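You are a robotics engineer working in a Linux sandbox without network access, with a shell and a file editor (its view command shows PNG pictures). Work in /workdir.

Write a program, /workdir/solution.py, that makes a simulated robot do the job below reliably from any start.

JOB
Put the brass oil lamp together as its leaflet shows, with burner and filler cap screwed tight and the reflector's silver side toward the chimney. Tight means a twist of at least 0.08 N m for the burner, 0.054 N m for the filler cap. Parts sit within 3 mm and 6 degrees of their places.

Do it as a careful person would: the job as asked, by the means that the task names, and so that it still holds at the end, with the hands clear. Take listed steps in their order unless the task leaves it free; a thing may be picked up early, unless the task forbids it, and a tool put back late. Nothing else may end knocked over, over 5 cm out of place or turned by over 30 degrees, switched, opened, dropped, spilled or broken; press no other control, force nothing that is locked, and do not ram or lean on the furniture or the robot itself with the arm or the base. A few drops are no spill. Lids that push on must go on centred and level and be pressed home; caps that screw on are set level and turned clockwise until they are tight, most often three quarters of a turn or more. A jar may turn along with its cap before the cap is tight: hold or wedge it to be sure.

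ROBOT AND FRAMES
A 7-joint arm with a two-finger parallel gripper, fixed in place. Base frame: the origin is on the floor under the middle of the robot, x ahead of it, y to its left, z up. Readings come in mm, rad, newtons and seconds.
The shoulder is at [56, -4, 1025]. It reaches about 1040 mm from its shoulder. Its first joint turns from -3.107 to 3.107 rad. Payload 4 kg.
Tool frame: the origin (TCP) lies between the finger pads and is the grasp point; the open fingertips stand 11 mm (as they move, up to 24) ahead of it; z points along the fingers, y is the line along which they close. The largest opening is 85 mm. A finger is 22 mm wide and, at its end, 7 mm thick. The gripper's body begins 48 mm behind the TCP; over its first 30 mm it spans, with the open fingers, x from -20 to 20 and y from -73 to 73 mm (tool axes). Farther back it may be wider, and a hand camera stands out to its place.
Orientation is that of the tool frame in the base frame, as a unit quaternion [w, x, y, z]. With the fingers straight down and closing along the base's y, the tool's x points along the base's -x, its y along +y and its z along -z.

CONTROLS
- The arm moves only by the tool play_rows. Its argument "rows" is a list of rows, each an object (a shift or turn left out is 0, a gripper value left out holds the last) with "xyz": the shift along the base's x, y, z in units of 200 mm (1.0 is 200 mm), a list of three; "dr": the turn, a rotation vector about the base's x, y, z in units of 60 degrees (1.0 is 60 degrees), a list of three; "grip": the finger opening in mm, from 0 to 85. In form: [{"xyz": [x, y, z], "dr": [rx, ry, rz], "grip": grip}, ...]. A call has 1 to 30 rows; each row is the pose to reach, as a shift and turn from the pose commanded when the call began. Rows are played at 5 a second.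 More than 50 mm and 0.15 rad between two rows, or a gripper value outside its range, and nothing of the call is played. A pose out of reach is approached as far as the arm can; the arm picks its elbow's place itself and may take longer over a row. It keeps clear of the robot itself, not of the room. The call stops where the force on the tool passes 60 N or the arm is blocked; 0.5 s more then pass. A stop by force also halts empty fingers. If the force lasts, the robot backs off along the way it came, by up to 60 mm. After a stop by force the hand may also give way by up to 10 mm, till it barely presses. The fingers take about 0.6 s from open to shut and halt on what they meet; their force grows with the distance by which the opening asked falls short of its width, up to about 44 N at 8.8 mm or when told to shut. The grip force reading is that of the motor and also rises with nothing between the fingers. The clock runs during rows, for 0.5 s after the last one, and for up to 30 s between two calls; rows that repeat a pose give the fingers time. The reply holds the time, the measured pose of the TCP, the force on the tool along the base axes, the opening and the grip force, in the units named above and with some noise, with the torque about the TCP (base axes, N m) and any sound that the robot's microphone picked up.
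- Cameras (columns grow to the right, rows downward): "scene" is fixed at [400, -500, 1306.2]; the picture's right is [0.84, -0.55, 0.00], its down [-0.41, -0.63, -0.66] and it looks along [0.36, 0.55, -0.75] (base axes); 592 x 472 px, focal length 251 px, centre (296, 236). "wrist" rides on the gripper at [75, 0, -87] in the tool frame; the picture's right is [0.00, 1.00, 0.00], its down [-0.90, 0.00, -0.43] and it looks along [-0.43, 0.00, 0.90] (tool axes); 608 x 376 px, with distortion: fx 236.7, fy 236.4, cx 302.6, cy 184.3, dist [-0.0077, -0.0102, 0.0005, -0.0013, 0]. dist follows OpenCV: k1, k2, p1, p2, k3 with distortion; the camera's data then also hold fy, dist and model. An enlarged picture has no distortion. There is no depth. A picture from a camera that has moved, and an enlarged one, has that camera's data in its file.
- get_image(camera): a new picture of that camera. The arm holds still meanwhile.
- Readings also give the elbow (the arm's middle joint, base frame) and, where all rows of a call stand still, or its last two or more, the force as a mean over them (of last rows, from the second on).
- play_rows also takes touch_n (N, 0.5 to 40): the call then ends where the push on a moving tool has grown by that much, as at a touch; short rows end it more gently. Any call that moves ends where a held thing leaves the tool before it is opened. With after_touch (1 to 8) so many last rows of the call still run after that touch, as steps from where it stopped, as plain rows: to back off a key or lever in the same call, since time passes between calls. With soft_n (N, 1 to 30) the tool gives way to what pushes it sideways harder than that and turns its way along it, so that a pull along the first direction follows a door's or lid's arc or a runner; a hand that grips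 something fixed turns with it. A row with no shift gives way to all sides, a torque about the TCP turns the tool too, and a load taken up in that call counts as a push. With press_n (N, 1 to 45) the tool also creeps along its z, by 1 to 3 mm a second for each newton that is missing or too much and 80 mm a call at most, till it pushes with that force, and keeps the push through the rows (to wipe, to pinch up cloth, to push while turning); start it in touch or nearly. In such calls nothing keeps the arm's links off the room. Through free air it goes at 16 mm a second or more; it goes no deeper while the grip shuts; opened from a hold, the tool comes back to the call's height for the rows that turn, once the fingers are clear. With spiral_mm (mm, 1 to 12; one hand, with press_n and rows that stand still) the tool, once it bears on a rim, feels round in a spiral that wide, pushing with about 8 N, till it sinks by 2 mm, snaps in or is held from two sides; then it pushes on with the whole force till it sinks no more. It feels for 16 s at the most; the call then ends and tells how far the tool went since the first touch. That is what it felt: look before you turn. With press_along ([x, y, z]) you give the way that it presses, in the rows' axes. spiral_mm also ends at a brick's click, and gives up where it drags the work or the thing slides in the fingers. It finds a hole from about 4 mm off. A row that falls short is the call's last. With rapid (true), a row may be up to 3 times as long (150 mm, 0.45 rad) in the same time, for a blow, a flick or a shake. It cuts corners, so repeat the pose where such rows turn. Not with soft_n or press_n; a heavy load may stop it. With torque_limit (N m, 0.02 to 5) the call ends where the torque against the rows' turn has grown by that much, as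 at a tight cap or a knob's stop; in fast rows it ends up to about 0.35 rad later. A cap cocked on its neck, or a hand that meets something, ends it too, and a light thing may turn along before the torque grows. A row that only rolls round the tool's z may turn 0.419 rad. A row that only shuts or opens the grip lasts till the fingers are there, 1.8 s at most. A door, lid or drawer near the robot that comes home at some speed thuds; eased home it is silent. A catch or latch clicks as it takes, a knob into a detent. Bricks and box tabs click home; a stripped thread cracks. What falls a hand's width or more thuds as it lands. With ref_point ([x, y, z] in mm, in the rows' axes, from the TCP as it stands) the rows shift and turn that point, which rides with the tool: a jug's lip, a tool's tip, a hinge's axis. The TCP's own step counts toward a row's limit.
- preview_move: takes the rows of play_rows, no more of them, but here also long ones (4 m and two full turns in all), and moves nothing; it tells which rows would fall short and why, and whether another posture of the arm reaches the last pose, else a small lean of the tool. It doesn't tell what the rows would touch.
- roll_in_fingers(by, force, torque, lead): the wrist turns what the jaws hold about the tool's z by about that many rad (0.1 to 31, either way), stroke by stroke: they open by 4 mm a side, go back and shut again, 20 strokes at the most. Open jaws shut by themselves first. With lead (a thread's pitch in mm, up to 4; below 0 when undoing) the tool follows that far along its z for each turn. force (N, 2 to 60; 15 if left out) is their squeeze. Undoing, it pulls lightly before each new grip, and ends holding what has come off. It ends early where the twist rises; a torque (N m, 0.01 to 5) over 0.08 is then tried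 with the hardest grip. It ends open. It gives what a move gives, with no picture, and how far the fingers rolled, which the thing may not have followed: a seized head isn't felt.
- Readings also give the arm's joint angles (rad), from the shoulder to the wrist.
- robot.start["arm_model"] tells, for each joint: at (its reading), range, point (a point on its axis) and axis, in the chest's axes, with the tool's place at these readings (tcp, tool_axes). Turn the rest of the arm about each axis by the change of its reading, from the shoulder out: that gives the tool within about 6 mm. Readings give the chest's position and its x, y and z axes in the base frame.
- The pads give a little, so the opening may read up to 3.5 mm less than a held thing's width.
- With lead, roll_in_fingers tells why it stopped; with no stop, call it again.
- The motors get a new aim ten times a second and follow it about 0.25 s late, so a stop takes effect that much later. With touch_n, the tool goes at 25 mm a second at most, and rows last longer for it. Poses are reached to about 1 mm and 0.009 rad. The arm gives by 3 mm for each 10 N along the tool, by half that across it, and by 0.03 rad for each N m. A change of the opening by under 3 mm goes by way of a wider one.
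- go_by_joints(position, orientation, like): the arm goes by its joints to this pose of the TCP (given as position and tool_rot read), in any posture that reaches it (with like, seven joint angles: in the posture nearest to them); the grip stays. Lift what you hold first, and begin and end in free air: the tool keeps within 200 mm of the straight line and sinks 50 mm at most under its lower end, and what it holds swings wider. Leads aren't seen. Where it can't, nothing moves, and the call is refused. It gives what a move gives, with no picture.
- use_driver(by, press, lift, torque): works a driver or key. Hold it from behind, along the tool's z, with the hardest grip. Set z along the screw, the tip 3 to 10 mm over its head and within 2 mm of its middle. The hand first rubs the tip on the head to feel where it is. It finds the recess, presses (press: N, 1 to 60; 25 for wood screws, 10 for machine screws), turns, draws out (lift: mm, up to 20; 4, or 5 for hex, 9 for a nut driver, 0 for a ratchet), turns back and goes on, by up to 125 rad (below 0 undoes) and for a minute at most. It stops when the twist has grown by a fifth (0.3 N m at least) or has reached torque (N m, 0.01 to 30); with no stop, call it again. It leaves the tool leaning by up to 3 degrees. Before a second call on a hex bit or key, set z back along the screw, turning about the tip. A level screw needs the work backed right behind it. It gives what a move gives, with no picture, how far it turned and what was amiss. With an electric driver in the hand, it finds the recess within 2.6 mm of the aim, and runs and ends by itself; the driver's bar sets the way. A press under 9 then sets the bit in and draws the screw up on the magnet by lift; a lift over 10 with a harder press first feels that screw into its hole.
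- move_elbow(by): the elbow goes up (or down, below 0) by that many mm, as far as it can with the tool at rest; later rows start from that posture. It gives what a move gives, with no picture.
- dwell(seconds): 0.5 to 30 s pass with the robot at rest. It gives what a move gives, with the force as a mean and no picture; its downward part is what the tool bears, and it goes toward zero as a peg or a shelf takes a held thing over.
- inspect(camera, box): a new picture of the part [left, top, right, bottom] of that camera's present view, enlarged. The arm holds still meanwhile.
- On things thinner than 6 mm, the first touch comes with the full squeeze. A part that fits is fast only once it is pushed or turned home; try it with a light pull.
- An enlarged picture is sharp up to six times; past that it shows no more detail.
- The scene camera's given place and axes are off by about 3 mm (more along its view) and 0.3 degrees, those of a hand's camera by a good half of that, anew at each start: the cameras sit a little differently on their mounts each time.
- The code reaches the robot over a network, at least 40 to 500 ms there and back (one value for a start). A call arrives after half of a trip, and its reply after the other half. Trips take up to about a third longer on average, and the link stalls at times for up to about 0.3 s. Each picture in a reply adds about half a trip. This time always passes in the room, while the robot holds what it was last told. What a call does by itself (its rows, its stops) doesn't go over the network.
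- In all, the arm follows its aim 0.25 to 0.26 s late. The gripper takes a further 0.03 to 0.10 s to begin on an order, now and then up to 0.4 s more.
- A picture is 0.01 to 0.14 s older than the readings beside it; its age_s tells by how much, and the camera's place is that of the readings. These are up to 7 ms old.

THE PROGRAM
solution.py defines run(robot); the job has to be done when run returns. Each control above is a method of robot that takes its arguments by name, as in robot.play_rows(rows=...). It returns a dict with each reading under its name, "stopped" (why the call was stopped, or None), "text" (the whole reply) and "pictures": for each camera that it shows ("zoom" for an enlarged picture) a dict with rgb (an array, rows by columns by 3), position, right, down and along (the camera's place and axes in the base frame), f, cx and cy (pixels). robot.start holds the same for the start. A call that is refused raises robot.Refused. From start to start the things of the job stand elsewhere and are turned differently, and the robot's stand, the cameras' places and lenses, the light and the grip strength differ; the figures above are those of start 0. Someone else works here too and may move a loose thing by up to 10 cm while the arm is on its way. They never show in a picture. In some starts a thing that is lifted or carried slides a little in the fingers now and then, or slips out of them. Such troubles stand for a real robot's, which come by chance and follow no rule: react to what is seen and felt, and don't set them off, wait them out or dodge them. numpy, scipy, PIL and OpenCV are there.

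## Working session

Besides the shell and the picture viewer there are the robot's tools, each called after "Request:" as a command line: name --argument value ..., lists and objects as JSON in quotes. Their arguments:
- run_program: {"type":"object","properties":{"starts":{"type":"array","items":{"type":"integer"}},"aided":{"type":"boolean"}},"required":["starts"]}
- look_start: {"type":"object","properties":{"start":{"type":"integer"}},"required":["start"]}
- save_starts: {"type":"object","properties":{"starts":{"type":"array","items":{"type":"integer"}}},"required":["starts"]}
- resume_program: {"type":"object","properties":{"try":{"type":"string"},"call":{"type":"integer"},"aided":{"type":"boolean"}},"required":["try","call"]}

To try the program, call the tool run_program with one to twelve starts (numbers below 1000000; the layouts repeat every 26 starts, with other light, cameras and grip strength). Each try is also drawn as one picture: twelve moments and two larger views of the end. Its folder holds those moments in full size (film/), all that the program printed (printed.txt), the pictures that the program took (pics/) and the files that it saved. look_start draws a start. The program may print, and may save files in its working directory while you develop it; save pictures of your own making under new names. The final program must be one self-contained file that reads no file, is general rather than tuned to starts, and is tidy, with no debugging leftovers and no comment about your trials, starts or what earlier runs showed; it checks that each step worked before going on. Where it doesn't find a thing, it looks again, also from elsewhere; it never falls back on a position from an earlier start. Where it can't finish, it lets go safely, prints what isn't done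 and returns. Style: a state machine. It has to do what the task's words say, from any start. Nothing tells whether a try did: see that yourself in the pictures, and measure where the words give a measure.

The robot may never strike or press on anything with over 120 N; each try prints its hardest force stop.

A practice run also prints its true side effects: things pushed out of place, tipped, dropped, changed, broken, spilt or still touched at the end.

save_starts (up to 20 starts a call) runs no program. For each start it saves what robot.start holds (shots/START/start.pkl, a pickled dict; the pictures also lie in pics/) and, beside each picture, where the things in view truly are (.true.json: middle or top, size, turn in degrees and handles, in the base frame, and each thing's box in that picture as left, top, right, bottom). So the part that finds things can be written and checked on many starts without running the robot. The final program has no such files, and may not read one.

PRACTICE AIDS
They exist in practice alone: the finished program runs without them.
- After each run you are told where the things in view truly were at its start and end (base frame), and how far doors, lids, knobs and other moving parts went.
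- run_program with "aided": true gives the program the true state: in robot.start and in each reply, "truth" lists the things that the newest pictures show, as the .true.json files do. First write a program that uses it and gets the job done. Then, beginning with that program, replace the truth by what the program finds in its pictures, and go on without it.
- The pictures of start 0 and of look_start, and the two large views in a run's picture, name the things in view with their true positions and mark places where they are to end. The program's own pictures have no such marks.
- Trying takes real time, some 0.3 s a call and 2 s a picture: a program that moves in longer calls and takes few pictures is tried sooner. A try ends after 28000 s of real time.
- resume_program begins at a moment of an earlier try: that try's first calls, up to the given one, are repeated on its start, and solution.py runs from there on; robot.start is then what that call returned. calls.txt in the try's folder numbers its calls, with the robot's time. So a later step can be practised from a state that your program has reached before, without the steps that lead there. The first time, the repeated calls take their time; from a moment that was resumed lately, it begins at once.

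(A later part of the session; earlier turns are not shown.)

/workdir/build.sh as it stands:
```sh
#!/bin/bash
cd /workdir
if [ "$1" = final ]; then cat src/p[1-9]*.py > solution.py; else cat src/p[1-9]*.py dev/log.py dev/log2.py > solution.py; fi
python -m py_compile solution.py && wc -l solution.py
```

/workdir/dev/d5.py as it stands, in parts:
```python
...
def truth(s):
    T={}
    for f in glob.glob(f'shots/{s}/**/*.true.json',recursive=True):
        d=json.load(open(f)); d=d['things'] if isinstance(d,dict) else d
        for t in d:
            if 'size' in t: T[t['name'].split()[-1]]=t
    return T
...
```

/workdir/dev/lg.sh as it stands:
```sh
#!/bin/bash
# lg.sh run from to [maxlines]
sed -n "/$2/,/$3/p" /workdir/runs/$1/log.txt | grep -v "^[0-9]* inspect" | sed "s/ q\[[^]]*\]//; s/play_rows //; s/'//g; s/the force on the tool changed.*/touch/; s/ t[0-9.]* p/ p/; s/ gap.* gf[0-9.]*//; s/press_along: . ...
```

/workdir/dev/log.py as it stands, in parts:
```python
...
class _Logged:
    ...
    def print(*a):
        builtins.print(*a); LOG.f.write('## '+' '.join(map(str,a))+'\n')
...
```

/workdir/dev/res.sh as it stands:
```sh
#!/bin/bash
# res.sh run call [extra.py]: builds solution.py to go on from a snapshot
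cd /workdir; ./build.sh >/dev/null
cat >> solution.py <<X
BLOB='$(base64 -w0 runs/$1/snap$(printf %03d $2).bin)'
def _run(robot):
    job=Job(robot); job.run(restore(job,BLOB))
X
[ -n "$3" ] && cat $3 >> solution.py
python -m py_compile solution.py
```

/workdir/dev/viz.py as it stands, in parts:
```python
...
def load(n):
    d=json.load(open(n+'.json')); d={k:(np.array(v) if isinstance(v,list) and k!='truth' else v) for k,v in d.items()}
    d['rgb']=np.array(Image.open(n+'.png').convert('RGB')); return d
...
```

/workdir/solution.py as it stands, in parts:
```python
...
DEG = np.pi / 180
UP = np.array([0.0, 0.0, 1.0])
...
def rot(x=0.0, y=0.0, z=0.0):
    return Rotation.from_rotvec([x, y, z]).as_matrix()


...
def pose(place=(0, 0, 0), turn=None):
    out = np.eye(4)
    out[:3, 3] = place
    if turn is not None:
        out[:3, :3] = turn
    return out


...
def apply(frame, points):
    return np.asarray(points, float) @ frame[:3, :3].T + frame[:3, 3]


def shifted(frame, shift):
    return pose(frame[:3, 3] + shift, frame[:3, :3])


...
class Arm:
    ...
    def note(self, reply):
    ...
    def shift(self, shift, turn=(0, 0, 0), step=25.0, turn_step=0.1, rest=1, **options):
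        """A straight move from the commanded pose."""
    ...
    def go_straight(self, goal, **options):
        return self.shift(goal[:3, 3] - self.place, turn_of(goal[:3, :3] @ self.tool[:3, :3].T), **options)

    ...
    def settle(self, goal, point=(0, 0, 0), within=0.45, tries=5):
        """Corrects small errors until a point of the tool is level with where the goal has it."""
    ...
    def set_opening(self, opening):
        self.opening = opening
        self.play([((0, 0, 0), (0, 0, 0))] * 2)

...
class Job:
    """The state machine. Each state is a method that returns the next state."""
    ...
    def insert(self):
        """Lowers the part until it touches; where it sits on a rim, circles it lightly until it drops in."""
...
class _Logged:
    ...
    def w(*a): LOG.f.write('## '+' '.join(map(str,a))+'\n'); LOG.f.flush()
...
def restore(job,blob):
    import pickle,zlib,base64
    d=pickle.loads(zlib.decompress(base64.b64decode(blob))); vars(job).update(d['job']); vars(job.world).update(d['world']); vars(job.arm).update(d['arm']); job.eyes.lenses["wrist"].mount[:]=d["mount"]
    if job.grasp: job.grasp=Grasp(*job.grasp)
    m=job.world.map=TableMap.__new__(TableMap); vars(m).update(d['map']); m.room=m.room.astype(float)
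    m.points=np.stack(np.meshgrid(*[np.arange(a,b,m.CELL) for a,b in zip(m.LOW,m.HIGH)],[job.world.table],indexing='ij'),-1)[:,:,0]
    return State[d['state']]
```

```bash
cd /workdir && dev/lg.sh 027_start20 "STATE LOCATE reflector" "STATE NEXT reflector" 80; echo ======; dev/lg.sh 027_start7 "STATE LOCATE reflector" "STATE NEXT reflector" 80
```

```text
## STATE LOCATE reflector @235
236 {n: 2, g: 28.0, d: [0.0, 0.0, 0.0]} p[657.9, -98.4, 911.1] F[1.0, 0.4, -0.1] Tz0.01 
237 {n: 6, g: 28.0, d: [0.0, 0.0, 43.9]} p[657.9, -98.5, 954.1] F[-0.2, -0.1, 0.5] Tz0.0 
238 {n: 23, g: 28.0, d: [-18.9, 177.0, 0.9]} p[639.7, 79.2, 955.0] F[0.3, -0.1, -0.3] Tz-0.02 
239 {n: 5, g: 28.0, d: [-3.3, 23.3, 0.0]} p[636.1, 102.1, 955.8] F[0.0, -0.6, 0.4] Tz0.0 
240 {n: 2, g: 28.0, d: [0.3, 0.4, -24.4]} p[636.1, 101.5, 930.4] F[-0.1, -0.5, -0.4] Tz0.01 
## check reflector True 0.79 [642.3 104.8 745. ] d [ 0.3 -0.   0. ] yaw -68.1 tilt 1.5 vs truth [0.1 0.1 0.4]
## grasp [0. 0.]
## STATE PICK reflector @241
242 {touch_n: 5, n: 11, g: 28.0, d: [0.1, 0.8, -39.1]} p[636.4, 102.4, 892.1] F[0.5, 0.0, 0.5] Tz0.0 
243 {touch_n: 5, n: 12, g: 28.0, d: [-0.2, -0.1, -42.0]} p[635.6, 102.6, 849.6] F[-1.0, -0.2, 0.1] Tz-0.03 
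244 {n: 2, g: 28.0, d: [0.6, -0.3, 0.5]} p[637.1, 102.3, 849.8] F[-0.2, 0.0, -0.7] Tz0.0 
245 {n: 2, g: 28.0, d: [-0.9, 0.0, 0.3]} p[636.1, 102.6, 849.8] F[0.1, -0.2, 0.5] Tz0.03 
## check reflector True 0.82 [642.4 105.2 745. ] d [0.1 0.5 0. ] yaw -68.1 tilt 1.6 vs truth [0.1 0.5 0.4]
247 {n: 2, g: 0.0, d: [0.0, 0.0, 0.0]} p[636.4, 102.7, 849.9] F[0.7, 0.2, 0.3] Tz0.0 
      truth reflector [638.0, 103.0, 803.0] y-68.0 t0
      truth block [585.0, 82.0, 751.0] y-68.0 t0
248 {n: 5, g: 0.0, d: [0.0, 0.0, 28.0]} p[636.6, 102.9, 877.8] F[0.2, -0.6, -0.7] Tz0.0 
      truth reflector [638.0, 103.0, 831.0] y-68.0 t0
## STATE CARRY reflector @248
249 {n: 8, g: 0.0, d: [0.0, 0.0, 89.3]} p[636.6, 102.7, 967.8] F[0.0, -0.5, -0.3] Tz-0.01 
      truth reflector [638.0, 103.0, 919.0] y-68.0 t0
250 {n: 14, g: 0.0, d: [89.4, -185.7, -0.7]} p[725.0, -82.8, 966.8] F[-1.0, 0.1, 0.3] Tz0.01 
      truth reflector [726.0, -84.0, 918.0] y-129.0 t1
## check base True 0.76 [658.3 -98.5 740. ] d [-0.2 -0.1  0. ] yaw -129.3 tilt 0.0 vs truth [-0.7 -0.5 -0. ]
## held reflector 0.82 [0.78, 0.75] d [0.6 0.7 0. ] tilt 0.6 vs truth [-0.4  0.6  2.2]
## STATE INSERT reflector @253
254 {touch_n: 5, n: 17, g: 0.0, d: [-33.8, -43.1, -29.7]} p[690.5, -125.6, 938.0] F[-0.8, 0.2, -0.7] Tz0.03 
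      truth reflector [692.0, -127.0, 889.0] y-129.0 t1
255 {touch_n: 3, n: 23, g: 0.0, d: [-0.0, -0.0, -40.9]} p[692.0, -125.7, 919.5] F[0.6, 0.8, 0.5] Tz-0.01 ["stopped in row 12: touch
      truth reflector [693.0, -127.0, 870.0] y-129.0 t0
256 {press_n: 3, n: 17, g: 0.0, d: [0.0, 0.0, 0.0]} p[691.6, -125.7, 908.1] F[-1.5, 0.3, -0.1] Tz0.02 
      truth reflector [693.0, -127.0, 859.0] y-129.0 t0
257 {press_n: 3, n: 17, g: 0.0, d: [0.0, 0.0, 0.0]} p[691.8, -125.5, 904.7] F[-1.8, 1.2, 4.9] Tz-0.01 
      truth reflector [693.0, -126.0, 855.0] y-129.0 t0
258 {press_n: 3, n: 17, g: 0.0, d: [0.0, 0.0, 0.0]} p[692.2, -125.3, 904.7] F[-0.7, 1.4, 2.2] Tz0.01 
259 {touch_n: 3, n: 9, g: 0.0, d: [0.0, 0.0, 8.0]} p[692.7, -125.6, 911.9] F[-1.2, 0.2, 0.2] Tz-0.04 
      truth reflector [694.0, -126.0, 863.0] y-129.0 t1
## RECOVER reflector the reflector did not go in
## STATE RECOVER reflector @259
260 {n: 5, g: 0.0, d: [0.0, 0.0, 25.0]} p[692.7, -125.3, 936.2] F[-0.1, 0.5, -0.7] Tz0.0 
      truth reflector [694.0, -126.0, 887.0] y-129.0 t0
## STATE CARRY reflector @260
261 {n: 6, g: 0.0, d: [0.0, 0.0, 45.9]} p[691.9, -125.5, 981.4] F[0.7, -0.1, -1.2] Tz0.02 
      truth reflector [693.0, -126.0, 932.0] y-129.0 t1
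262 {n: 7, g: 0.0, d: [34.3, 41.6, 0.7]} p[726.6, -86.6, 982.3] F[0.4, -0.1, -2.1] Tz0.0 
      truth reflector [727.0, -87.0, 933.0] y-129.0 t1
263 {n: 2, g: 0.0, d: [-0.4, 2.7, -15.2]} p[726.3, -82.5, 968.3] F[1.2, -0.5, -0.3] Tz0.0 
      truth reflector [727.0, -84.0, 919.0] y-130.0 t1
## check base True 0.75 [658.2 -98.2 740. ] d [-0.2  0.3  0. ] yaw -129.2 tilt 0.0 vs truth [-0.8 -0.2 -0. ]
## held reflector 0.83 [0.79, 0.77] d [ 1.9  0.  -0. ] tilt 1.0 vs truth [-0.1  0.4  2.8]
## STATE INSERT reflector @266
267 {touch_n: 5, n: 17, g: 0.0, d: [-35.1, -43.3, -31.3]} p[691.6, -124.3, 936.6] F[0.1, -0.3, -0.4] Tz0.0 
      truth reflector [693.0, -125.0, 888.0] y-129.0 t0
268 {n: 2, g: 0.0, d: [-0.4, -1.5, 0.5]} p[690.8, -125.8, 936.8] F[0.1, -0.4, -1.6] Tz-0.01 
269 {n: 2, g: 0.0, d: [0.4, -0.0, 0.3]} p[691.6, -126.4, 937.0] F[0.0, -0.7, -0.3] Tz0.01 
270 {n: 2, g: 0.0, d: [-0.4, 0.6, 0.0]} p[691.2, -125.6, 937.1] F[0.1, 0.2, -0.5] Tz-0.01 
271 {n: 2, g: 0.0, d: [0.0, -0.2, -0.0]} p[690.5, -127.1, 937.4] F[0.9, 0.5, -0.8] Tz0.01 
      truth reflector [692.0, -128.0, 888.0] y-130.0 t1
272 {n: 2, g: 0.0, d: [0.7, 1.3, -0.3]} p[691.0, -125.2, 936.8] F[-0.7, 0.7, -0.2] Tz0.0 
      truth reflector [692.0, -126.0, 888.0] y-130.0 t0
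273 {n: 2, g: 0.0, d: [0.2, -0.6, 0.2]} p[691.9, -125.7, 937.0] F[-0.3, 0.6, 0.4] Tz-0.02 
274 {touch_n: 3, n: 22, g: 0.0, d: [-0.0, -0.0, -40.0]} p[691.3, -126.0, 904.7] F[-0.8, -1.3, 1.4] Tz0.02 ["stopped in row 19: touch
      truth reflector [693.0, -126.0, 856.0] y-129.0 t0
275 {press_n: 3, n: 17, g: 0.0, d: [0.0, 0.0, 0.0]} p[691.2, -125.4, 904.6] F[-0.4, -1.2, 3.4] Tz0.01 
276 {press_n: 3, n: 17, g: 0.0, d: [0.0, 0.0, 0.0]} p[691.0, -125.2, 904.6] F[-0.5, -1.7, 3.0] Tz-0.01 
277 {press_n: 3, n: 17, g: 0.0, d: [0.0, 0.0, 0.0]} p[691.2, -125.2, 904.6] F[-0.7, -0.8, 3.3] Tz-0.01 
## short 2.6
## STATE RELEASE reflector @277
278 {n: 2, g: 0.0, d: [0.0, 0.0, 1.3]} p[691.3, -125.2, 904.6] F[-0.3, -1.4, 2.3] Tz-0.02 
279 {n: 2, g: 26.0, d: [0.0, 0.0, 0.0]} p[691.3, -125.1, 904.5] F[0.0, -0.1, 0.2] Tz-0.02 
      truth reflector [691.0, -124.0, 855.0] y-129.0 t3
280 {n: 6, g: 26.0, d: [-0.8, -0.9, 41.8]} p[691.0, -125.6, 946.7] F[-0.1, 0.5, -0.3] Tz-0.02 
## STATE VERIFY reflector @280
281 {n: 2, g: 85.0, d: [0.0, 0.0, 0.0]} p[691.0, -125.5, 946.4] F[0.2, -0.7, 0.2] Tz0.01 
282 {n: 2, g: 85.0, d: [0.0, 0.0, 17.3]} p[690.3, -125.9, 962.6] F[0.3, 0.1, 0.0] Tz0.01 
283 {n: 12, g: 85.0, d: [1.9, -0.1, 1.1]} p[692.1, -126.6, 964.5] F[0.7, -0.8, 0.4] Tz-0.03 
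285 {n: 22, g: 85.0, d: [0.1, 0.6, 0.0]} p[692.5, -125.6, 964.8] F[-0.1, 0.8, -0.1] Tz-0.02 
## check base True 0.74 [658.3 -98.3 740. ] d [-0.  0.  0.] yaw -129.4 tilt 0.0 vs truth [-0.7 -0.3 -0. ]
## off_seat reflector 0.75 [-1.4  0.1 -0.6] tilt 2.6
======
## STATE LOCATE reflector @254
255 {n: 2, g: 28.0, d: [0.0, 0.0, 0.0]} p[644.4, -182.6, 910.7] F[-0.7, 0.8, 0.5] Tz-0.01 
256 {n: 6, g: 28.0, d: [0.0, 0.0, 44.3]} p[643.5, -182.7, 956.1] F[0.1, 1.1, 0.6] Tz-0.03 
257 {n: 12, g: 28.0, d: [20.9, 275.0, -1.1]} p[664.6, 93.1, 954.3] F[0.7, 0.4, -0.2] Tz-0.02 
258 {n: 2, g: 28.0, d: [-0.2, -0.8, -22.9]} p[664.4, 92.6, 933.1] F[-0.4, -0.1, 0.2] Tz-0.01 
## check reflector True 0.80 [670.2  91.  745. ] d [0.5 0.1 0. ] yaw -105.7 tilt 0.8 vs truth [-0.5  0.1  0.5]
## grasp [180.   0.]
## STATE PICK reflector @259
260 {touch_n: 5, n: 12, g: 28.0, d: [0.3, -0.0, -41.7]} p[664.9, 91.2, 889.6] F[-0.1, -0.5, -0.9] Tz0.0 
261 {touch_n: 5, n: 11, g: 28.0, d: [-0.2, 1.4, -39.5]} p[664.5, 93.1, 850.2] F[1.1, 0.5, -0.5] Tz0.03 
## check reflector True 0.81 [671.3  91.7 745. ] d [1.1 0.7 0. ] yaw -105.8 tilt 1.4 vs truth [0.1 0.9 0.4]
263 {n: 2, g: 0.0, d: [0.0, 0.0, 0.0]} p[665.3, 93.2, 850.1] F[0.1, -0.4, 1.7] Tz0.03 
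      truth reflector [667.0, 92.0, 803.0] y-106.0 t0
264 {n: 5, g: 0.0, d: [0.0, 0.0, 28.0]} p[665.4, 93.3, 877.8] F[-0.1, 0.4, -1.2] Tz0.02 
      truth reflector [667.0, 93.0, 831.0] y-106.0 t0
## STATE CARRY reflector @264
265 {n: 10, g: 0.0, d: [0.0, 0.0, 124.4]} p[665.3, 93.0, 1002.0] F[-0.3, -0.1, 0.1] Tz0.01 
      truth reflector [666.0, 92.0, 949.0] y-106.0 t1
266 {n: 19, g: 0.0, d: [-51.6, -338.1, 0.2]} p[613.3, -245.1, 1002.9] F[-0.3, -0.6, 0.2] Tz0.0 
      truth reflector [614.0, -247.0, 950.0] y-153.0 t1
267 {n: 6, g: 0.0, d: [0.4, -0.0, -35.7]} p[614.1, -245.1, 966.5] F[-0.8, -0.2, -0.6] Tz0.0 
      truth reflector [614.0, -246.0, 914.0] y-153.0 t1
## check base True 0.77 [ 644.5 -181.8  740. ] d [0.6 0.7 0. ] yaw -153.6 tilt 0.0 vs truth [ 0.5  0.2 -0. ]
## held reflector 0.76 [0.77, 0.7] d [-2.4 -0.4  3.9] tilt 0.8 vs truth [-0.6 -0.6  1.9]
## SLID reflector [-2. -0.  4.]
## STATE INSERT reflector @270
271 {touch_n: 5, n: 17, g: 0.0, d: [49.6, 25.3, -25.4]} p[664.0, -220.2, 941.6] F[-0.5, -0.4, -1.1] Tz-0.01 
      truth reflector [665.0, -221.0, 889.0] y-153.0 t0
272 {n: 2, g: 0.0, d: [-0.3, 0.4, -0.5]} p[663.3, -219.7, 940.2] F[0.1, 0.7, -0.6] Tz-0.04 
      truth reflector [664.0, -220.0, 887.0] y-153.0 t1
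273 {n: 2, g: 0.0, d: [0.4, -0.1, 0.9]} p[664.0, -219.9, 941.3] F[0.0, -0.5, -0.7] Tz0.0 
274 {n: 2, g: 0.0, d: [-0.3, 0.1, -0.2]} p[663.7, -219.5, 940.9] F[-0.3, 0.3, -1.3] Tz0.0 
275 {n: 2, g: 0.0, d: [-0.0, -0.3, 0.2]} p[664.1, -220.2, 941.6] F[-1.3, 0.2, -1.2] Tz0.0 
276 {n: 2, g: 0.0, d: [-0.4, 0.4, -0.5]} p[662.9, -219.9, 940.6] F[0.6, -0.4, -1.0] Tz-0.04 
277 {touch_n: 3, n: 22, g: 0.0, d: [-0.0, -0.0, -39.5]} p[662.3, -219.8, 922.4] F[-1.1, -0.7, 0.1] Tz0.01 ["stopped in row 12: touch
      truth reflector [663.0, -221.0, 870.0] y-154.0 t0
278 {press_n: 3, n: 17, g: 0.0, d: [0.0, 0.0, 0.0]} p[662.8, -220.0, 908.5] F[-3.3, -0.7, 3.6] Tz0.0 
      truth reflector [664.0, -221.0, 855.0] y-153.0 t0
279 {press_n: 3, n: 17, g: 0.0, d: [0.0, 0.0, 0.0]} p[662.7, -219.8, 908.5] F[-1.1, -0.4, 3.3] Tz0.0 
280 {press_n: 3, n: 17, g: 0.0, d: [0.0, 0.0, 0.0]} p[662.5, -219.7, 908.5] F[-0.7, -0.7, 2.9] Tz-0.02 
281 {touch_n: 3, n: 9, g: 0.0, d: [0.0, 0.0, 8.0]} p[662.7, -220.1, 915.1] F[-1.1, 0.5, -0.5] Tz0.0 
      truth reflector [664.0, -221.0, 862.0] y-153.0 t0
## RECOVER reflector the reflector did not go in
## STATE RECOVER reflector @281
282 {n: 5, g: 0.0, d: [0.0, 0.0, 25.0]} p[662.9, -219.3, 939.4] F[0.4, -0.9, -0.4] Tz-0.03 
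      truth reflector [664.0, -221.0, 887.0] y-153.0 t0
## STATE CARRY reflector @282
283 {n: 6, g: 0.0, d: [0.0, 0.0, 46.7]} p[662.3, -219.1, 986.8] F[0.5, 0.6, -1.2] Tz0.02 
      truth reflector [663.0, -220.0, 934.0] y-153.0 t1
284 {n: 7, g: 0.0, d: [-47.6, -25.3, -0.7]} p[615.1, -245.0, 985.5] F[0.3, -0.2, -0.9] Tz-0.03 
      truth reflector [616.0, -246.0, 933.0] y-153.0 t1
285 {n: 2, g: 0.0, d: [-0.4, 0.6, -14.4]} p[614.2, -244.1, 970.9] F[-0.5, -0.5, -0.7] Tz-0.01 
      truth reflector [615.0, -245.0, 918.0] y-153.0 t0
## check base True 0.72 [ 644.3 -182.1  740. ] d [0.1 0.1 0. ] yaw -153.5 tilt 0.0 vs truth [ 0.3 -0.1 -0. ]
## held reflector 0.77 [0.78, 0.73] d [ 0.4 -0.2  0.5] tilt 0.4 vs truth [-0.5 -0.9  1.8]
## STATE INSERT reflector @288
289 {touch_n: 5, n: 17, g: 0.0, d: [49.3, 24.7, -29.3]} p[664.4, -219.5, 941.6] F[0.6, -0.1, -0.7] Tz0.01 
      truth reflector [665.0, -221.0, 889.0] y-153.0 t0
290 {n: 2, g: 0.0, d: [-0.9, 0.1, -0.0]} p[662.9, -219.8, 942.0] F[0.2, 0.1, -0.3] Tz0.01 
291 {n: 2, g: 0.0, d: [0.6, 0.4, -0.4]} p[664.1, -219.2, 941.6] F[-0.6, -0.6, -1.3] Tz-0.01 
292 {n: 2, g: 0.0, d: [-0.6, -0.2, -0.0]} p[663.4, -219.1, 941.7] F[0.0, -0.2, -0.8] Tz-0.02 
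293 {n: 2, g: 0.0, d: [0.1, -0.3, -0.1]} p[663.1, -219.4, 942.4] F[0.0, -0.3, -0.1] Tz0.02 
294 {touch_n: 3, n: 23, g: 0.0, d: [-0.0, -0.0, -40.8]} p[663.0, -219.7, 908.2] F[-0.7, -0.3, 0.2] Tz0.02 ["stopped in row 20: touch
      truth reflector [664.0, -221.0, 856.0] y-154.0 t0
295 {press_n: 3, n: 17, g: 0.0, d: [0.0, 0.0, 0.0]} p[663.1, -219.2, 908.2] F[-1.4, -1.4, 3.5] Tz0.03 
296 {press_n: 3, n: 17, g: 0.0, d: [0.0, 0.0, 0.0]} p[663.1, -219.2, 908.3] F[-1.4, 0.3, 2.7] Tz0.03 
297 {press_n: 3, n: 17, g: 0.0, d: [0.0, 0.0, 0.0]} p[663.1, -219.0, 908.3] F[-0.5, -1.3, 2.6] Tz0.02 
## short 1.7
## STATE RELEASE reflector @297
298 {n: 2, g: 26.0, d: [0.0, 0.0, 0.0]} p[663.2, -218.7, 906.9] F[0.8, 0.4, 0.3] Tz-0.01 
      truth reflector [663.0, -219.0, 855.0] y-154.0 t3
299 {n: 5, g: 26.0, d: [-0.5, 0.2, 38.3]} p[661.7, -219.0, 945.1] F[0.7, 0.7, -0.2] Tz-0.01 
## STATE VERIFY reflector @299
300 {n: 2, g: 85.0, d: [0.0, 0.0, 0.0]} p[661.7, -219.0, 945.0] F[0.1, 0.1, -0.8] Tz-0.01 
301 {n: 2, g: 85.0, d: [0.0, 0.0, 18.7]} p[662.9, -218.5, 963.6] F[0.2, 0.0, 0.4] Tz0.02 
302 {n: 7, g: 85.0, d: [0.8, -2.8, 0.1]} p[664.2, -221.6, 963.6] F[0.8, 0.7, -0.5] Tz0.01 
304 {n: 22, g: 85.0, d: [-0.5, 0.3, 0.1]} p[663.3, -221.2, 963.7] F[0.5, 0.7, -0.8] Tz0.04 
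## check base True 0.76 [ 644.1 -182.   740. ] d [-0.1  0.1  0. ] yaw -153.9 tilt 0.0 vs truth [ 0.1 -0.  -0. ]
## off_seat reflector 0.78 [-0.9  1.   0.3] tilt 3.3
## STATE NEXT reflector @305
```

View /workdir/runs/027_start20/film.png

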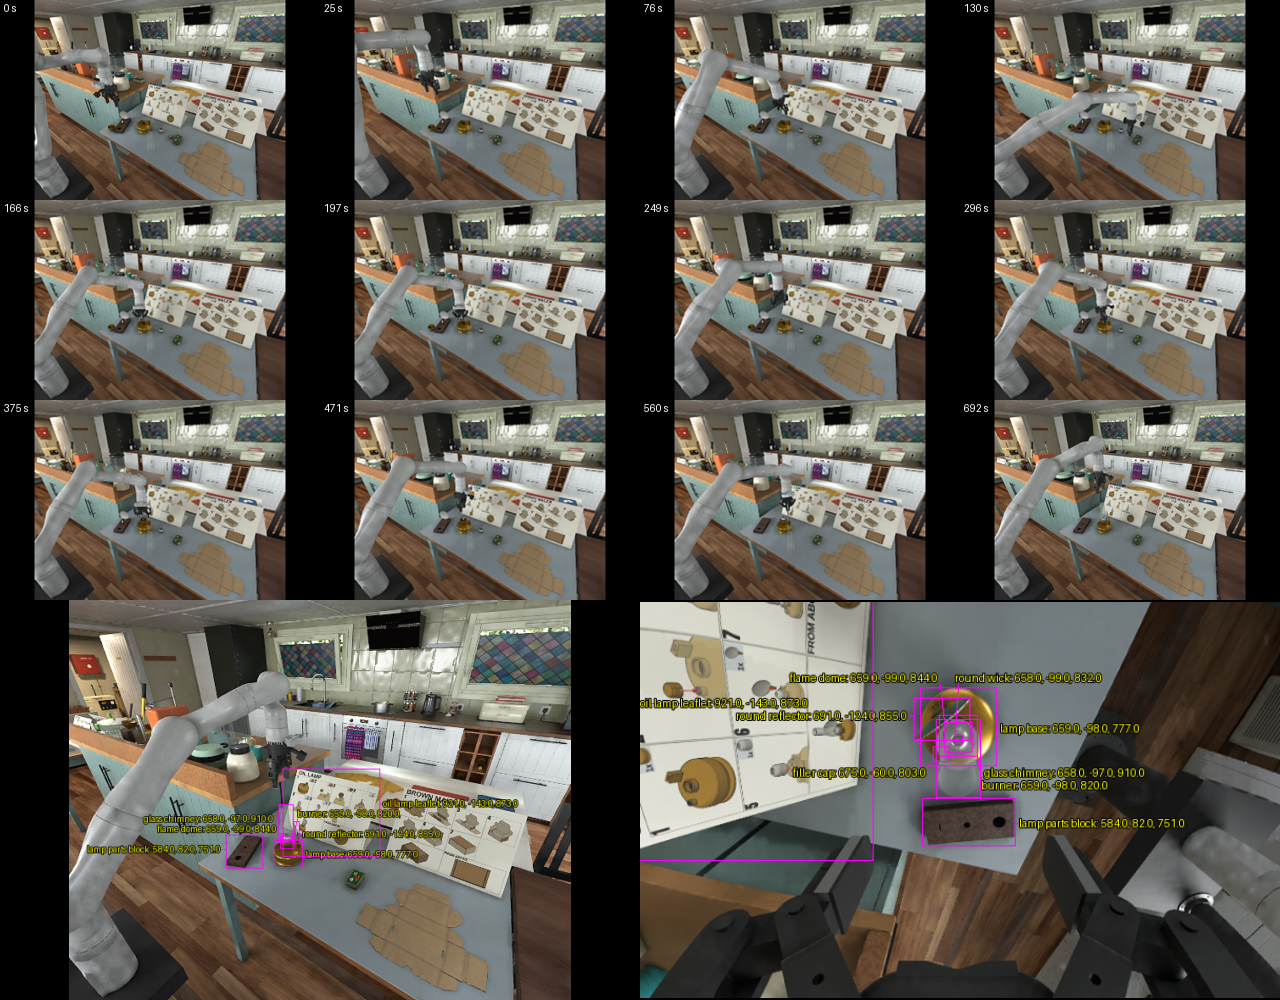

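```bash
cd /workdir && for r in runs/026_start* runs/027_start*; do echo -n "$r "; grep "off_seat reflector" $r/log.txt | tail -1 | tr '\n' ' '; grep "truth reflector" $r/log.txt | tail -1; done; dev/lg.sh 027_start23 "STATE INSERT reflector" "STATE NEXT reflector" 80; python - <<'E'
import json,glob
f=sorted(glob.glob('/workdir/runs/027_start23/v*.json'))[-1]; d=json.load(open(f)); print(d['truth']['reflector'],d['truth']['base'])
f=sorted(glob.glob('/workdir/runs/027_start20/v*.json'))[-1]; d=json.load(open(f)); print(d['truth']['reflector'],d['truth']['base'])
E
```

```text
runs/026_start0 runs/026_start1 ## off_seat reflector 0.77 [-0.3  0.1 -0.5] tilt 2.4       truth reflector [678.0, -6.0, 855.0] y-86.0 t3
runs/026_start10 ## off_seat reflector 0.81 [ 0.1  0.3 -1.3] tilt 1.2       truth reflector [739.0, 4.0, 856.0] y-85.0 t0
runs/026_start11 ## off_seat reflector 0.80 [0.4 0.  0.1] tilt 2.5       truth reflector [734.0, -120.0, 855.0] y-148.0 t3
runs/026_start12 ## off_seat reflector 0.75 [ 2.2  0.4 -1.5] tilt 3.7       truth reflector [694.0, -164.0, 855.0] y-177.0 t3
runs/026_start13 ## off_seat reflector 0.72 [ 1.2 -0.4 -0. ] tilt 2.3       truth reflector [592.0, -2.0, 855.0] y-12.0 t3
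runs/026_start14 ## off_seat reflector 0.74 [1.7 1.  0. ] tilt 3.5       truth reflector [737.0, -24.0, 855.0] y-154.0 t3
runs/026_start15 ## off_seat reflector 0.83 [-0.6  0.3 -1. ] tilt 3.1       truth reflector [586.0, -7.0, 855.0] y-83.0 t3
runs/026_start3 ## off_seat reflector 0.84 [-0.5  0.1 -0.5] tilt 3.0       truth reflector [737.0, -48.0, 855.0] y-90.0 t3
runs/026_start4 ## off_seat reflector 0.78 [ 0.9  0.9 -0.4] tilt 3.2       truth reflector [670.0, -26.0, 855.0] y11.0 t3
runs/026_start6 ## off_seat reflector 0.75 [-1.3  0.8 -0.3] tilt 3.4       truth reflector [629.0, -70.0, 855.0] y-168.0 t3
runs/026_start8 ## off_seat reflector 0.80 [ 0.5  0.6 -1.1] tilt 3.3       truth reflector [720.0, -139.0, 855.0] y-122.0 t3
runs/027_start16 ## off_seat reflector 0.72 [-1.  -0.2 -0.6] tilt 2.4       truth reflector [688.0, 65.0, 855.0] y-175.0 t3
runs/027_start17 ## off_seat reflector 0.78 [-1.4  0.6 -0.3] tilt 3.4       truth reflector [695.0, -124.0, 855.0] y179.0 t3
runs/027_start18 ## off_seat reflector 0.72 [0.5 1.5 1.8] tilt 4.0       truth reflector [644.0, -81.0, 855.0] y49.0 t3
runs/027_start19 ## off_seat reflector 0.75 [ 0.5  0.8 -0.1] tilt 3.4       truth reflector [517.0, -175.0, 855.0] y178.0 t3
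runs/027_start2 ## off_seat reflector 0.81 [ 1.1  0.4 -0.5] tilt 3.0       truth reflector [691.0, -246.0, 855.0] y-131.0 t3
runs/027_start20 ## off_seat reflector 0.75 [-1.4  0.1 -0.6] tilt 2.6       truth reflector [691.0, -124.0, 855.0] y-129.0 t3
runs/027_start21 ## off_seat reflector 0.73 [ 0.3 -0.2 -1.4] tilt 2.7       truth reflector [645.0, -152.0, 855.0] y-4.0 t3
runs/027_start22 ## off_seat reflector 0.78 [-0.3  0.4 -0.4] tilt 3.2       truth reflector [600.0, -229.0, 855.0] y156.0 t3
runs/027_start23 ## off_seat reflector 0.79 [ 0.6  0.6 -0.5] tilt 0.8       truth reflector [582.0, -13.0, 855.0] y9.0 t0
runs/027_start24 ## off_seat reflector 0.70 [-0.6  1.4 -1.1] tilt 4.1       truth reflector [602.0, -146.0, 855.0] y98.0 t3
runs/027_start25 ## off_seat reflector 0.66 [ 1.6 -0.3  0. ] tilt 2.6       truth reflector [581.0, -85.0, 855.0] y-25.0 t3
runs/027_start7 ## off_seat reflector 0.78 [-0.9  1.   0.3] tilt 3.3       truth reflector [663.0, -219.0, 855.0] y-154.0 t3
## STATE INSERT reflector @238
239 {touch_n: 5, n: 17, g: 0.0, d: [55.1, 8.6, -29.8]} p[582.7, -15.6, 936.3] F[0.8, 0.1, -1.7] Tz0.0 
      truth reflector [583.0, -14.0, 890.0] y9.0 t0
240 {n: 2, g: 0.0, d: [-0.7, 0.1, 0.5]} p[581.8, -15.2, 937.3] F[-0.4, 0.5, -0.4] Tz0.04 
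241 {touch_n: 3, n: 23, g: 0.0, d: [-0.0, -0.0, -40.5]} p[581.6, -14.7, 901.5] F[-0.6, -0.1, 0.0] Tz-0.01 ["stopped in row 21: touch
      truth reflector [582.0, -13.0, 855.0] y9.0 t0
## short -0.3
## STATE RELEASE reflector @241
242 {n: 2, g: 26.0, d: [0.0, 0.0, 0.0]} p[581.6, -14.8, 901.5] F[1.1, -0.1, 0.0] Tz-0.02 
243 {n: 6, g: 26.0, d: [0.2, -0.1, 41.6]} p[581.7, -14.7, 943.4] F[0.0, 0.1, 0.1] Tz0.01 
## STATE VERIFY reflector @243
244 {n: 2, g: 85.0, d: [0.0, 0.0, 0.0]} p[581.6, -14.7, 943.0] F[0.9, -0.4, -0.1] Tz-0.01 
245 {n: 2, g: 85.0, d: [0.0, 0.0, 20.7]} p[581.9, -15.6, 964.5] F[0.2, 0.6, 0.4] Tz0.01 
246 {n: 12, g: 85.0, d: [0.2, 1.4, -0.8]} p[581.8, -13.7, 962.8] F[0.6, 0.5, 0.9] Tz0.02 
248 {n: 22, g: 85.0, d: [0.3, -0.5, 0.9]} p[582.4, -14.1, 963.6] F[0.2, -0.2, -0.7] Tz-0.04 
## check base True 0.77 [589.1 -57.5 740. ] d [ 0.2 -0.1  0. ] yaw 9.1 tilt 0.0 vs truth [ 0.1 -0.5 -0. ]
## off_seat reflector 0.79 [ 0.6  0.6 -0.5] tilt 0.8
## STATE NEXT reflector @249
{'name': 'round reflector', 'centre': [582.0, -14.0, 855.0], 'size': [84.0, 9.0, 117.0], 'yaw': 9.0, 'tilt': 0, 'foot_top_z': [797.0, 914.0]} {'name': 'lamp base', 'centre': [589.0, -57.0, 777.0], 'size': [120.0, 120.0, 74.0], 'yaw': 9.0, 'tilt': 0, 'foot_top_z': [740.0, 814.0]}
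{'name': 'round reflector', 'centre': [691.0, -124.0, 855.0], 'size': [84.0, 9.0, 117.0], 'yaw': -129.0, 'tilt': 3, 'foot_top_z': [797.0, 914.0]} {'name': 'lamp base', 'centre': [659.0, -98.0, 777.0], 'size': [120.0, 120.0, 74.0], 'yaw': -129.0, 'tilt': 0, 'foot_top_z': [740.0, 814.0]}
```

```bash
cd /workdir && sed -n '250,258p' runs/027_start20/calls.txt | cut -c1-200; ls runs/027_start20/snap2[4-9]*; cat > /tmp/x1.py <<'E'
def _run(robot):
    job=Job(robot); st=restore(job,BLOB); arm=job.arm; w=job.world
    job.misses=1; job.insert()
    out=w.poses['base'][:3,1]; ax=w.poses['base'][:3,0]
    arm.held=None
    home=arm.tool.copy()
    def T():
        t=LOG.truth['reflector']; b=LOG.truth['base']; return t['tilt'], round(float((np.array(t['centre'])-b['centre'])@out),1), t['centre'][2]
    foot=apply(home@arm.in_hand,[0,0,0])
    for dy,lean,slow in ((0,0,0),(-1.5,0,0),(1.5,0,0),(-1.5,1.2,0),(1.5,1.2,0),(0,1.2,0),(-1.5,1.2,1),(1.5,1.2,1),(-3,1.5,0),(3,0,0)):
        arm.set_opening(0.0)
        arm.shift(3*UP,step=3)
        goal=pose(foot,rot(*(-ax*lean*DEG)))@shifted(home,-foot)
        arm.go_straight(shifted(goal,3*UP),step=3); arm.settle(shifted(goal,3*UP))
        arm.shift(dy*out,step=1); f=np.array(arm.reply['contact_force'])
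        arm.shift(-6*UP,step=1.0,rest=2,touch_n=3)
        a=T(); f2=np.array(arm.reply['contact_force'])
        if slow:
            for g in (7,10): arm.set_opening(float(g))
        arm.set_opening(26.0); b=T()
        arm.note(robot.dwell(seconds=5)); arm.set_opening(26.0)
        print(dy,lean,slow,'F',round(f@out,1),round(f2@out,1),f2[2],'held',a,'open',b,'later',T())
        arm.go_straight(home,step=3); arm.settle(home)
E
dev/res.sh 027_start20 253 /tmp/x1.py; tail -c 300 solution.py
```

```text
250 551.9 s play_rows
251 551.9 s inspect
252 552.3 s inspect
253 552.4 s inspect
254 560.2 s play_rows
255 563.1 s play_rows
256 567.1 s play_rows
257 571.1 s play_rows
258 575.1 s play_rows
runs/027_start20/snap241.bin
runs/027_start20/snap248.bin
runs/027_start20/snap253.bin
runs/027_start20/snap259.bin
runs/027_start20/snap260.bin
runs/027_start20/snap266.bin
runs/027_start20/snap277.bin
runs/027_start20/snap280.bin
runs/027_start20/snap286.bin
runs/027_start20/snap290.bin
runs/027_start20/snap296.bin
  for g in (7,10): arm.set_opening(float(g))
        arm.set_opening(26.0); b=T()
        arm.note(robot.dwell(seconds=5)); arm.set_opening(26.0)
        print(dy,lean,slow,'F',round(f@out,1),round(f2@out,1),f2[2],'held',a,'open',b,'later',T())
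        arm.go_straight(home,step=3); arm.settle(home)
```

Request:
resume_program --try "027_start20" --call 253 --aided true

```text
start 20: the program crashed; ended at 555 s after 3 calls; force stops 0; side effects: oil lamp mirror is still touched; picture: runs/028_start20/film.png
truly, at the start (base frame, mm): lamp base middle [658.0, -99.0, 777.0], turned -130.0 degrees; round wick middle [591.0, 84.0, 767.0], turned -68.0 degrees; flame dome middle [702.0, -241.0, 757.0], turned -128.0 degrees; round reflector middle [638.0, 103.0, 803.0], turned -68.0 degrees; glass chimney middle [507.0, -280.0, 822.0], turned -179.0 degrees; filler cap middle [691.0, -334.0, 747.0], turned -103.0 degrees; burner middle [499.0, 116.0, 762.0], turned 22.0 degrees; lamp parts block middle [587.0, 83.0, 751.0], turned -68.0 degrees
truly, at the end (base frame, mm): lamp base middle [658.0, -99.0, 777.0], turned -130.0 degrees; round wick middle [658.0, -100.0, 832.0], turned 75.0 degrees; flame dome middle [658.0, -100.0, 845.0], turned -121.0 degrees; round reflector middle [721.0, -91.0, 916.0], turned -143.0 degrees; glass chimney middle [507.0, -280.0, 822.0], turned -179.0 degrees; filler cap middle [675.0, -61.0, 803.0], turned 73.0 degrees; burner middle [658.0, -99.0, 820.0], turned -24.0 degrees; lamp parts block middle [688.0, -44.0, 859.0], turned -144.0 degrees; oil lamp leaflet middle [921.0, -143.0, 873.0], turned -88.0 degrees; painted rose tin middle [690.0, -395.0, 751.0], turned 0.0 degrees
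truly, parts that move: brown mailer left inner wall turns from 90 (shut) to 0 (open) degrees: -0 at the start, -0 to -0 on the way, -0 at the end; brown mailer left wall top turns from 90 (shut) to 0 (open) degrees: -0 at the start, -0 to -0 on the way, -0 at the end; brown mailer left outer wall turns from 90 (shut) to 0 (open) degrees: -0 at the start, -0 to -0 on the way, -0 at the end; brown mailer left back ear turns from 90 (shut) to 0 (open) degrees: 0 at the start, 0 to 0 on the way, 0 at the end; brown mailer left front ear turns from 90 (shut) to 0 (open) degrees: -0 at the start, -0 to -0 on the way, -0 at the end; brown mailer left lid wing turns from 90 (shut) to 0 (open) degrees: 0 at the start, 0 to 0 on the way, 0 at the end; brown mailer back wall turns from 90 (shut) to 0 (open) degrees: -0 at the start, -0 to -0 on the way, -0 at the end; brown mailer lid turns from 90 (shut) to 0 (open) degrees: -0 at the start, -0 to -0 on the way, -0 at the end
real 3 s, cpu 1 calls 3
Traceback (most recent call last):
  File "solution.py", line 1709, in run
    try: _run(LOG)
         ~~~~^^^^^
  File "solution.py", line 1791, in _run
    job.misses=1; job.insert()
                  ~~~~~~~~~~^^
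  File "solution.py", line 1739, in call
    out=fn(self)
  File "solution.py", line 1543, in insert
    arm.feel_to(above_rim(goal, name))
    ~~~~~~~~~~~^^^^^^^^^^^^^^^^^^^^^^^
  File "solution.py", line 366, in feel_to
    raise Setback(f"the way was not free ({stop[:60]})")
<run_path>.Setback: the way was not free (stopped in row 6: the force on the tool changed by as much a)
```

```bash
cd /workdir && cat runs/028_start20/log.txt | cut -c1-260; ls runs/028_start20 runs/028_start20/film; grep -h -A1 "'d': \[0.0, 0.0, 28.0\]" runs/027_start2[0-3]/log.txt | grep -v "^--" | cut -c1-130 | head -40
```

```text
1 get_image {} tNone pNone FNone TzNone gapNone gfNone q[] 
2 get_image {} tNone pNone FNone TzNone gapNone gfNone q[] 
## STATE INSERT reflector @2
3 play_rows {'touch_n': 5, 'n': 17, 'g': 0.0, 'd': [-35.1, -41.6, -33.4]} t554.8 p[719.8, -90.6, 965.2] F[1.4, 1.2, -1.3] Tz-0.07 gap6.0 gf38.5 q[-0.0, 1.0, 0.6, 0.6, -0.5, 1.6, -2.2] ["stopped in row 6: the force on the tool changed by as much as was asked; t
      truth reflector [721.0, -91.0, 915.0] y-143.0 t1
      truth block [688.0, -44.0, 859.0] y-144.0 t2
## real 3 s, cpu 1 calls 3
runs/028_start20:
calls.txt
film
film.png
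log.txt
pics
printed.txt
snap002.bin
solution.py
v001.json
v002.json

runs/028_start20/film:
00_0s.png
01_19s.png
02_76s.png
03_122s.png
04_145s.png
05_184s.png
06_224s.png
07_277s.png
08_336s.png
09_394s.png
10_498s.png
11_555s.png
42 play_rows {'n': 5, 'g': 0.0, 'd': [0.0, 0.0, 28.0]} t130.1 p[690.6, -334.2, 795.8] F[-0.2, -0.6, -1.3] Tz0.01 gap24.4 gf40.2 q[
      truth cap [691.0, -334.0, 775.0] y-103.0 t0
110 play_rows {'n': 5, 'g': 0.0, 'd': [0.0, 0.0, 28.0]} t267.4 p[498.8, 115.9, 810.5] F[0.3, -0.3, -0.5] Tz0.01 gap54.0 gf39.9 q[0
      truth burner [499.0, 116.0, 791.0] y22.0 t0
182 play_rows {'n': 5, 'g': 0.0, 'd': [0.0, 0.0, 28.0]} t430.0 p[590.9, 84.4, 832.3] F[0.1, -0.7, 0.0] Tz0.0 gap10.4 gf40.2 q[0.5,
      truth wick [591.0, 84.0, 795.0] y-68.0 t0
213 play_rows {'n': 5, 'g': 0.0, 'd': [0.0, 0.0, 28.0]} t488.1 p[700.6, -241.7, 806.9] F[0.4, 0.5, -0.2] Tz0.02 gap36.8 gf39.9 q[-
      truth dome [701.0, -242.0, 785.0] y-128.0 t0
248 play_rows {'n': 5, 'g': 0.0, 'd': [0.0, 0.0, 28.0]} t546.2 p[636.6, 102.9, 877.8] F[0.2, -0.6, -0.7] Tz0.0 gap6.1 gf38.6 q[0.3
      truth reflector [638.0, 103.0, 831.0] y-68.0 t0
296 play_rows {'n': 5, 'g': 0.0, 'd': [0.0, 0.0, 28.0]} t645.8 p[507.9, -280.5, 917.7] F[-0.1, -0.5, -1.2] Tz-0.02 gap36.4 gf39.1 
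      truth chimney [508.0, -281.0, 850.0] y-179.0 t0
44 play_rows {'n': 5, 'g': 0.0, 'd': [0.0, 0.0, 28.0]} t145.9 p[709.6, -30.1, 796.1] F[0.6, -0.4, 0.7] Tz0.0 gap23.8 gf40.8 q[-0.1
      truth cap [709.0, -30.0, 776.0] y-75.0 t0
150 play_rows {'n': 5, 'g': 0.0, 'd': [0.0, 0.0, 28.0]} t386.4 p[491.5, -205.5, 810.6] F[0.2, 0.2, -0.7] Tz-0.02 gap53.1 gf40.6 q[
      truth burner [492.0, -205.0, 791.0] y-2.0 t0
221 play_rows {'n': 5, 'g': 0.0, 'd': [0.0, 0.0, 28.0]} t561.2 p[584.1, -44.6, 832.4] F[0.2, 0.6, -0.7] Tz-0.02 gap10.4 gf40.6 q[-
      truth wick [584.0, -45.0, 796.0] y-104.0 t1
252 play_rows {'n': 5, 'g': 0.0, 'd': [0.0, 0.0, 28.0]} t625.7 p[500.1, -371.3, 806.6] F[0.4, -0.2, -0.2] Tz-0.01 gap36.0 gf40.7 q
      truth dome [500.0, -371.0, 786.0] y136.0 t0
281 play_rows {'n': 5, 'g': 0.0, 'd': [0.0, 0.0, 28.0]} t685.8 p[631.4, -56.8, 878.6] F[-0.4, -0.4, -1.1] Tz-0.02 gap6.0 gf38.9 q[
      truth reflector [633.0, -57.0, 832.0] y-102.0 t0
305 play_rows {'n': 5, 'g': 0.0, 'd': [0.0, 0.0, 28.0]} t741.4 p[516.8, -281.7, 919.1] F[0.0, 0.1, -0.9] Tz0.02 gap36.3 gf40.2 q[-
      truth chimney [517.0, -282.0, 851.0] y-54.0 t0
46 play_rows {'n': 5, 'g': 0.0, 'd': [0.0, 0.0, 28.0]} t135.7 p[481.4, -392.9, 795.7] F[0.5, 0.7, -0.4] Tz0.01 gap24.8 gf21.9 q[-0
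      truth cap [481.0, -393.0, 776.0] y-13.0 t0
135 play_rows {'n': 5, 'g': 0.0, 'd': [0.0, 0.0, 28.0]} t303.1 p[461.6, -98.6, 809.6] F[-0.7, 0.8, -1.2] Tz0.03 gap54.5 gf21.9 q[-
      truth burner [462.0, -99.0, 791.0] y-47.0 t0
213 play_rows {'n': 5, 'g': 0.0, 'd': [0.0, 0.0, 28.0]} t470.6 p[630.8, 26.1, 832.3] F[-0.9, 0.2, -0.8] Tz0.01 gap10.3 gf21.6 q[0.
      truth wick [630.0, 25.0, 797.0] y-59.0 t0
245 play_rows {'n': 5, 'g': 0.0, 'd': [0.0, 0.0, 28.0]} t530.0 p[684.5, -319.9, 805.8] F[0.0, -0.3, 0.1] Tz0.03 gap36.0 gf21.7 q[-
      truth dome [684.0, -320.0, 785.0] y-13.0 t0
277 play_rows {'n': 5, 'g': 0.0, 'd': [0.0, 0.0, 28.0]} t583.9 p[670.2, 49.7, 878.1] F[-1.3, -0.3, -1.3] Tz0.0 gap6.2 gf20.3 q[-0.
      truth reflector [672.0, 50.0, 831.0] y-59.0 t0
306 play_rows {'n': 5, 'g': 0.0, 'd': [0.0, 0.0, 28.0]} t641.4 p[564.3, -396.1, 918.1] F[0.5, 0.2, -0.6] Tz0.04 gap35.9 gf22.0 q[-
      truth chimney [564.0, -396.0, 850.0] y-55.0 t0
42 play_rows {'n': 5, 'g': 0.0, 'd': [0.0, 0.0, 28.0]} t147.7 p[687.0, -164.7, 797.6] F[0.3, 0.2, 0.0] Tz-0.03 gap24.6 gf33.9 q[-0
      truth cap [687.0, -165.0, 778.0] y-44.0 t0
108 play_rows {'n': 5, 'g': 0.0, 'd': [0.0, 0.0, 28.0]} t305.3 p[468.1, -144.7, 810.2] F[-0.9, -0.3, -0.7] Tz0.01 gap54.8 gf33.5 q
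      truth burner [469.0, -145.0, 791.0] y-162.0 t0
```

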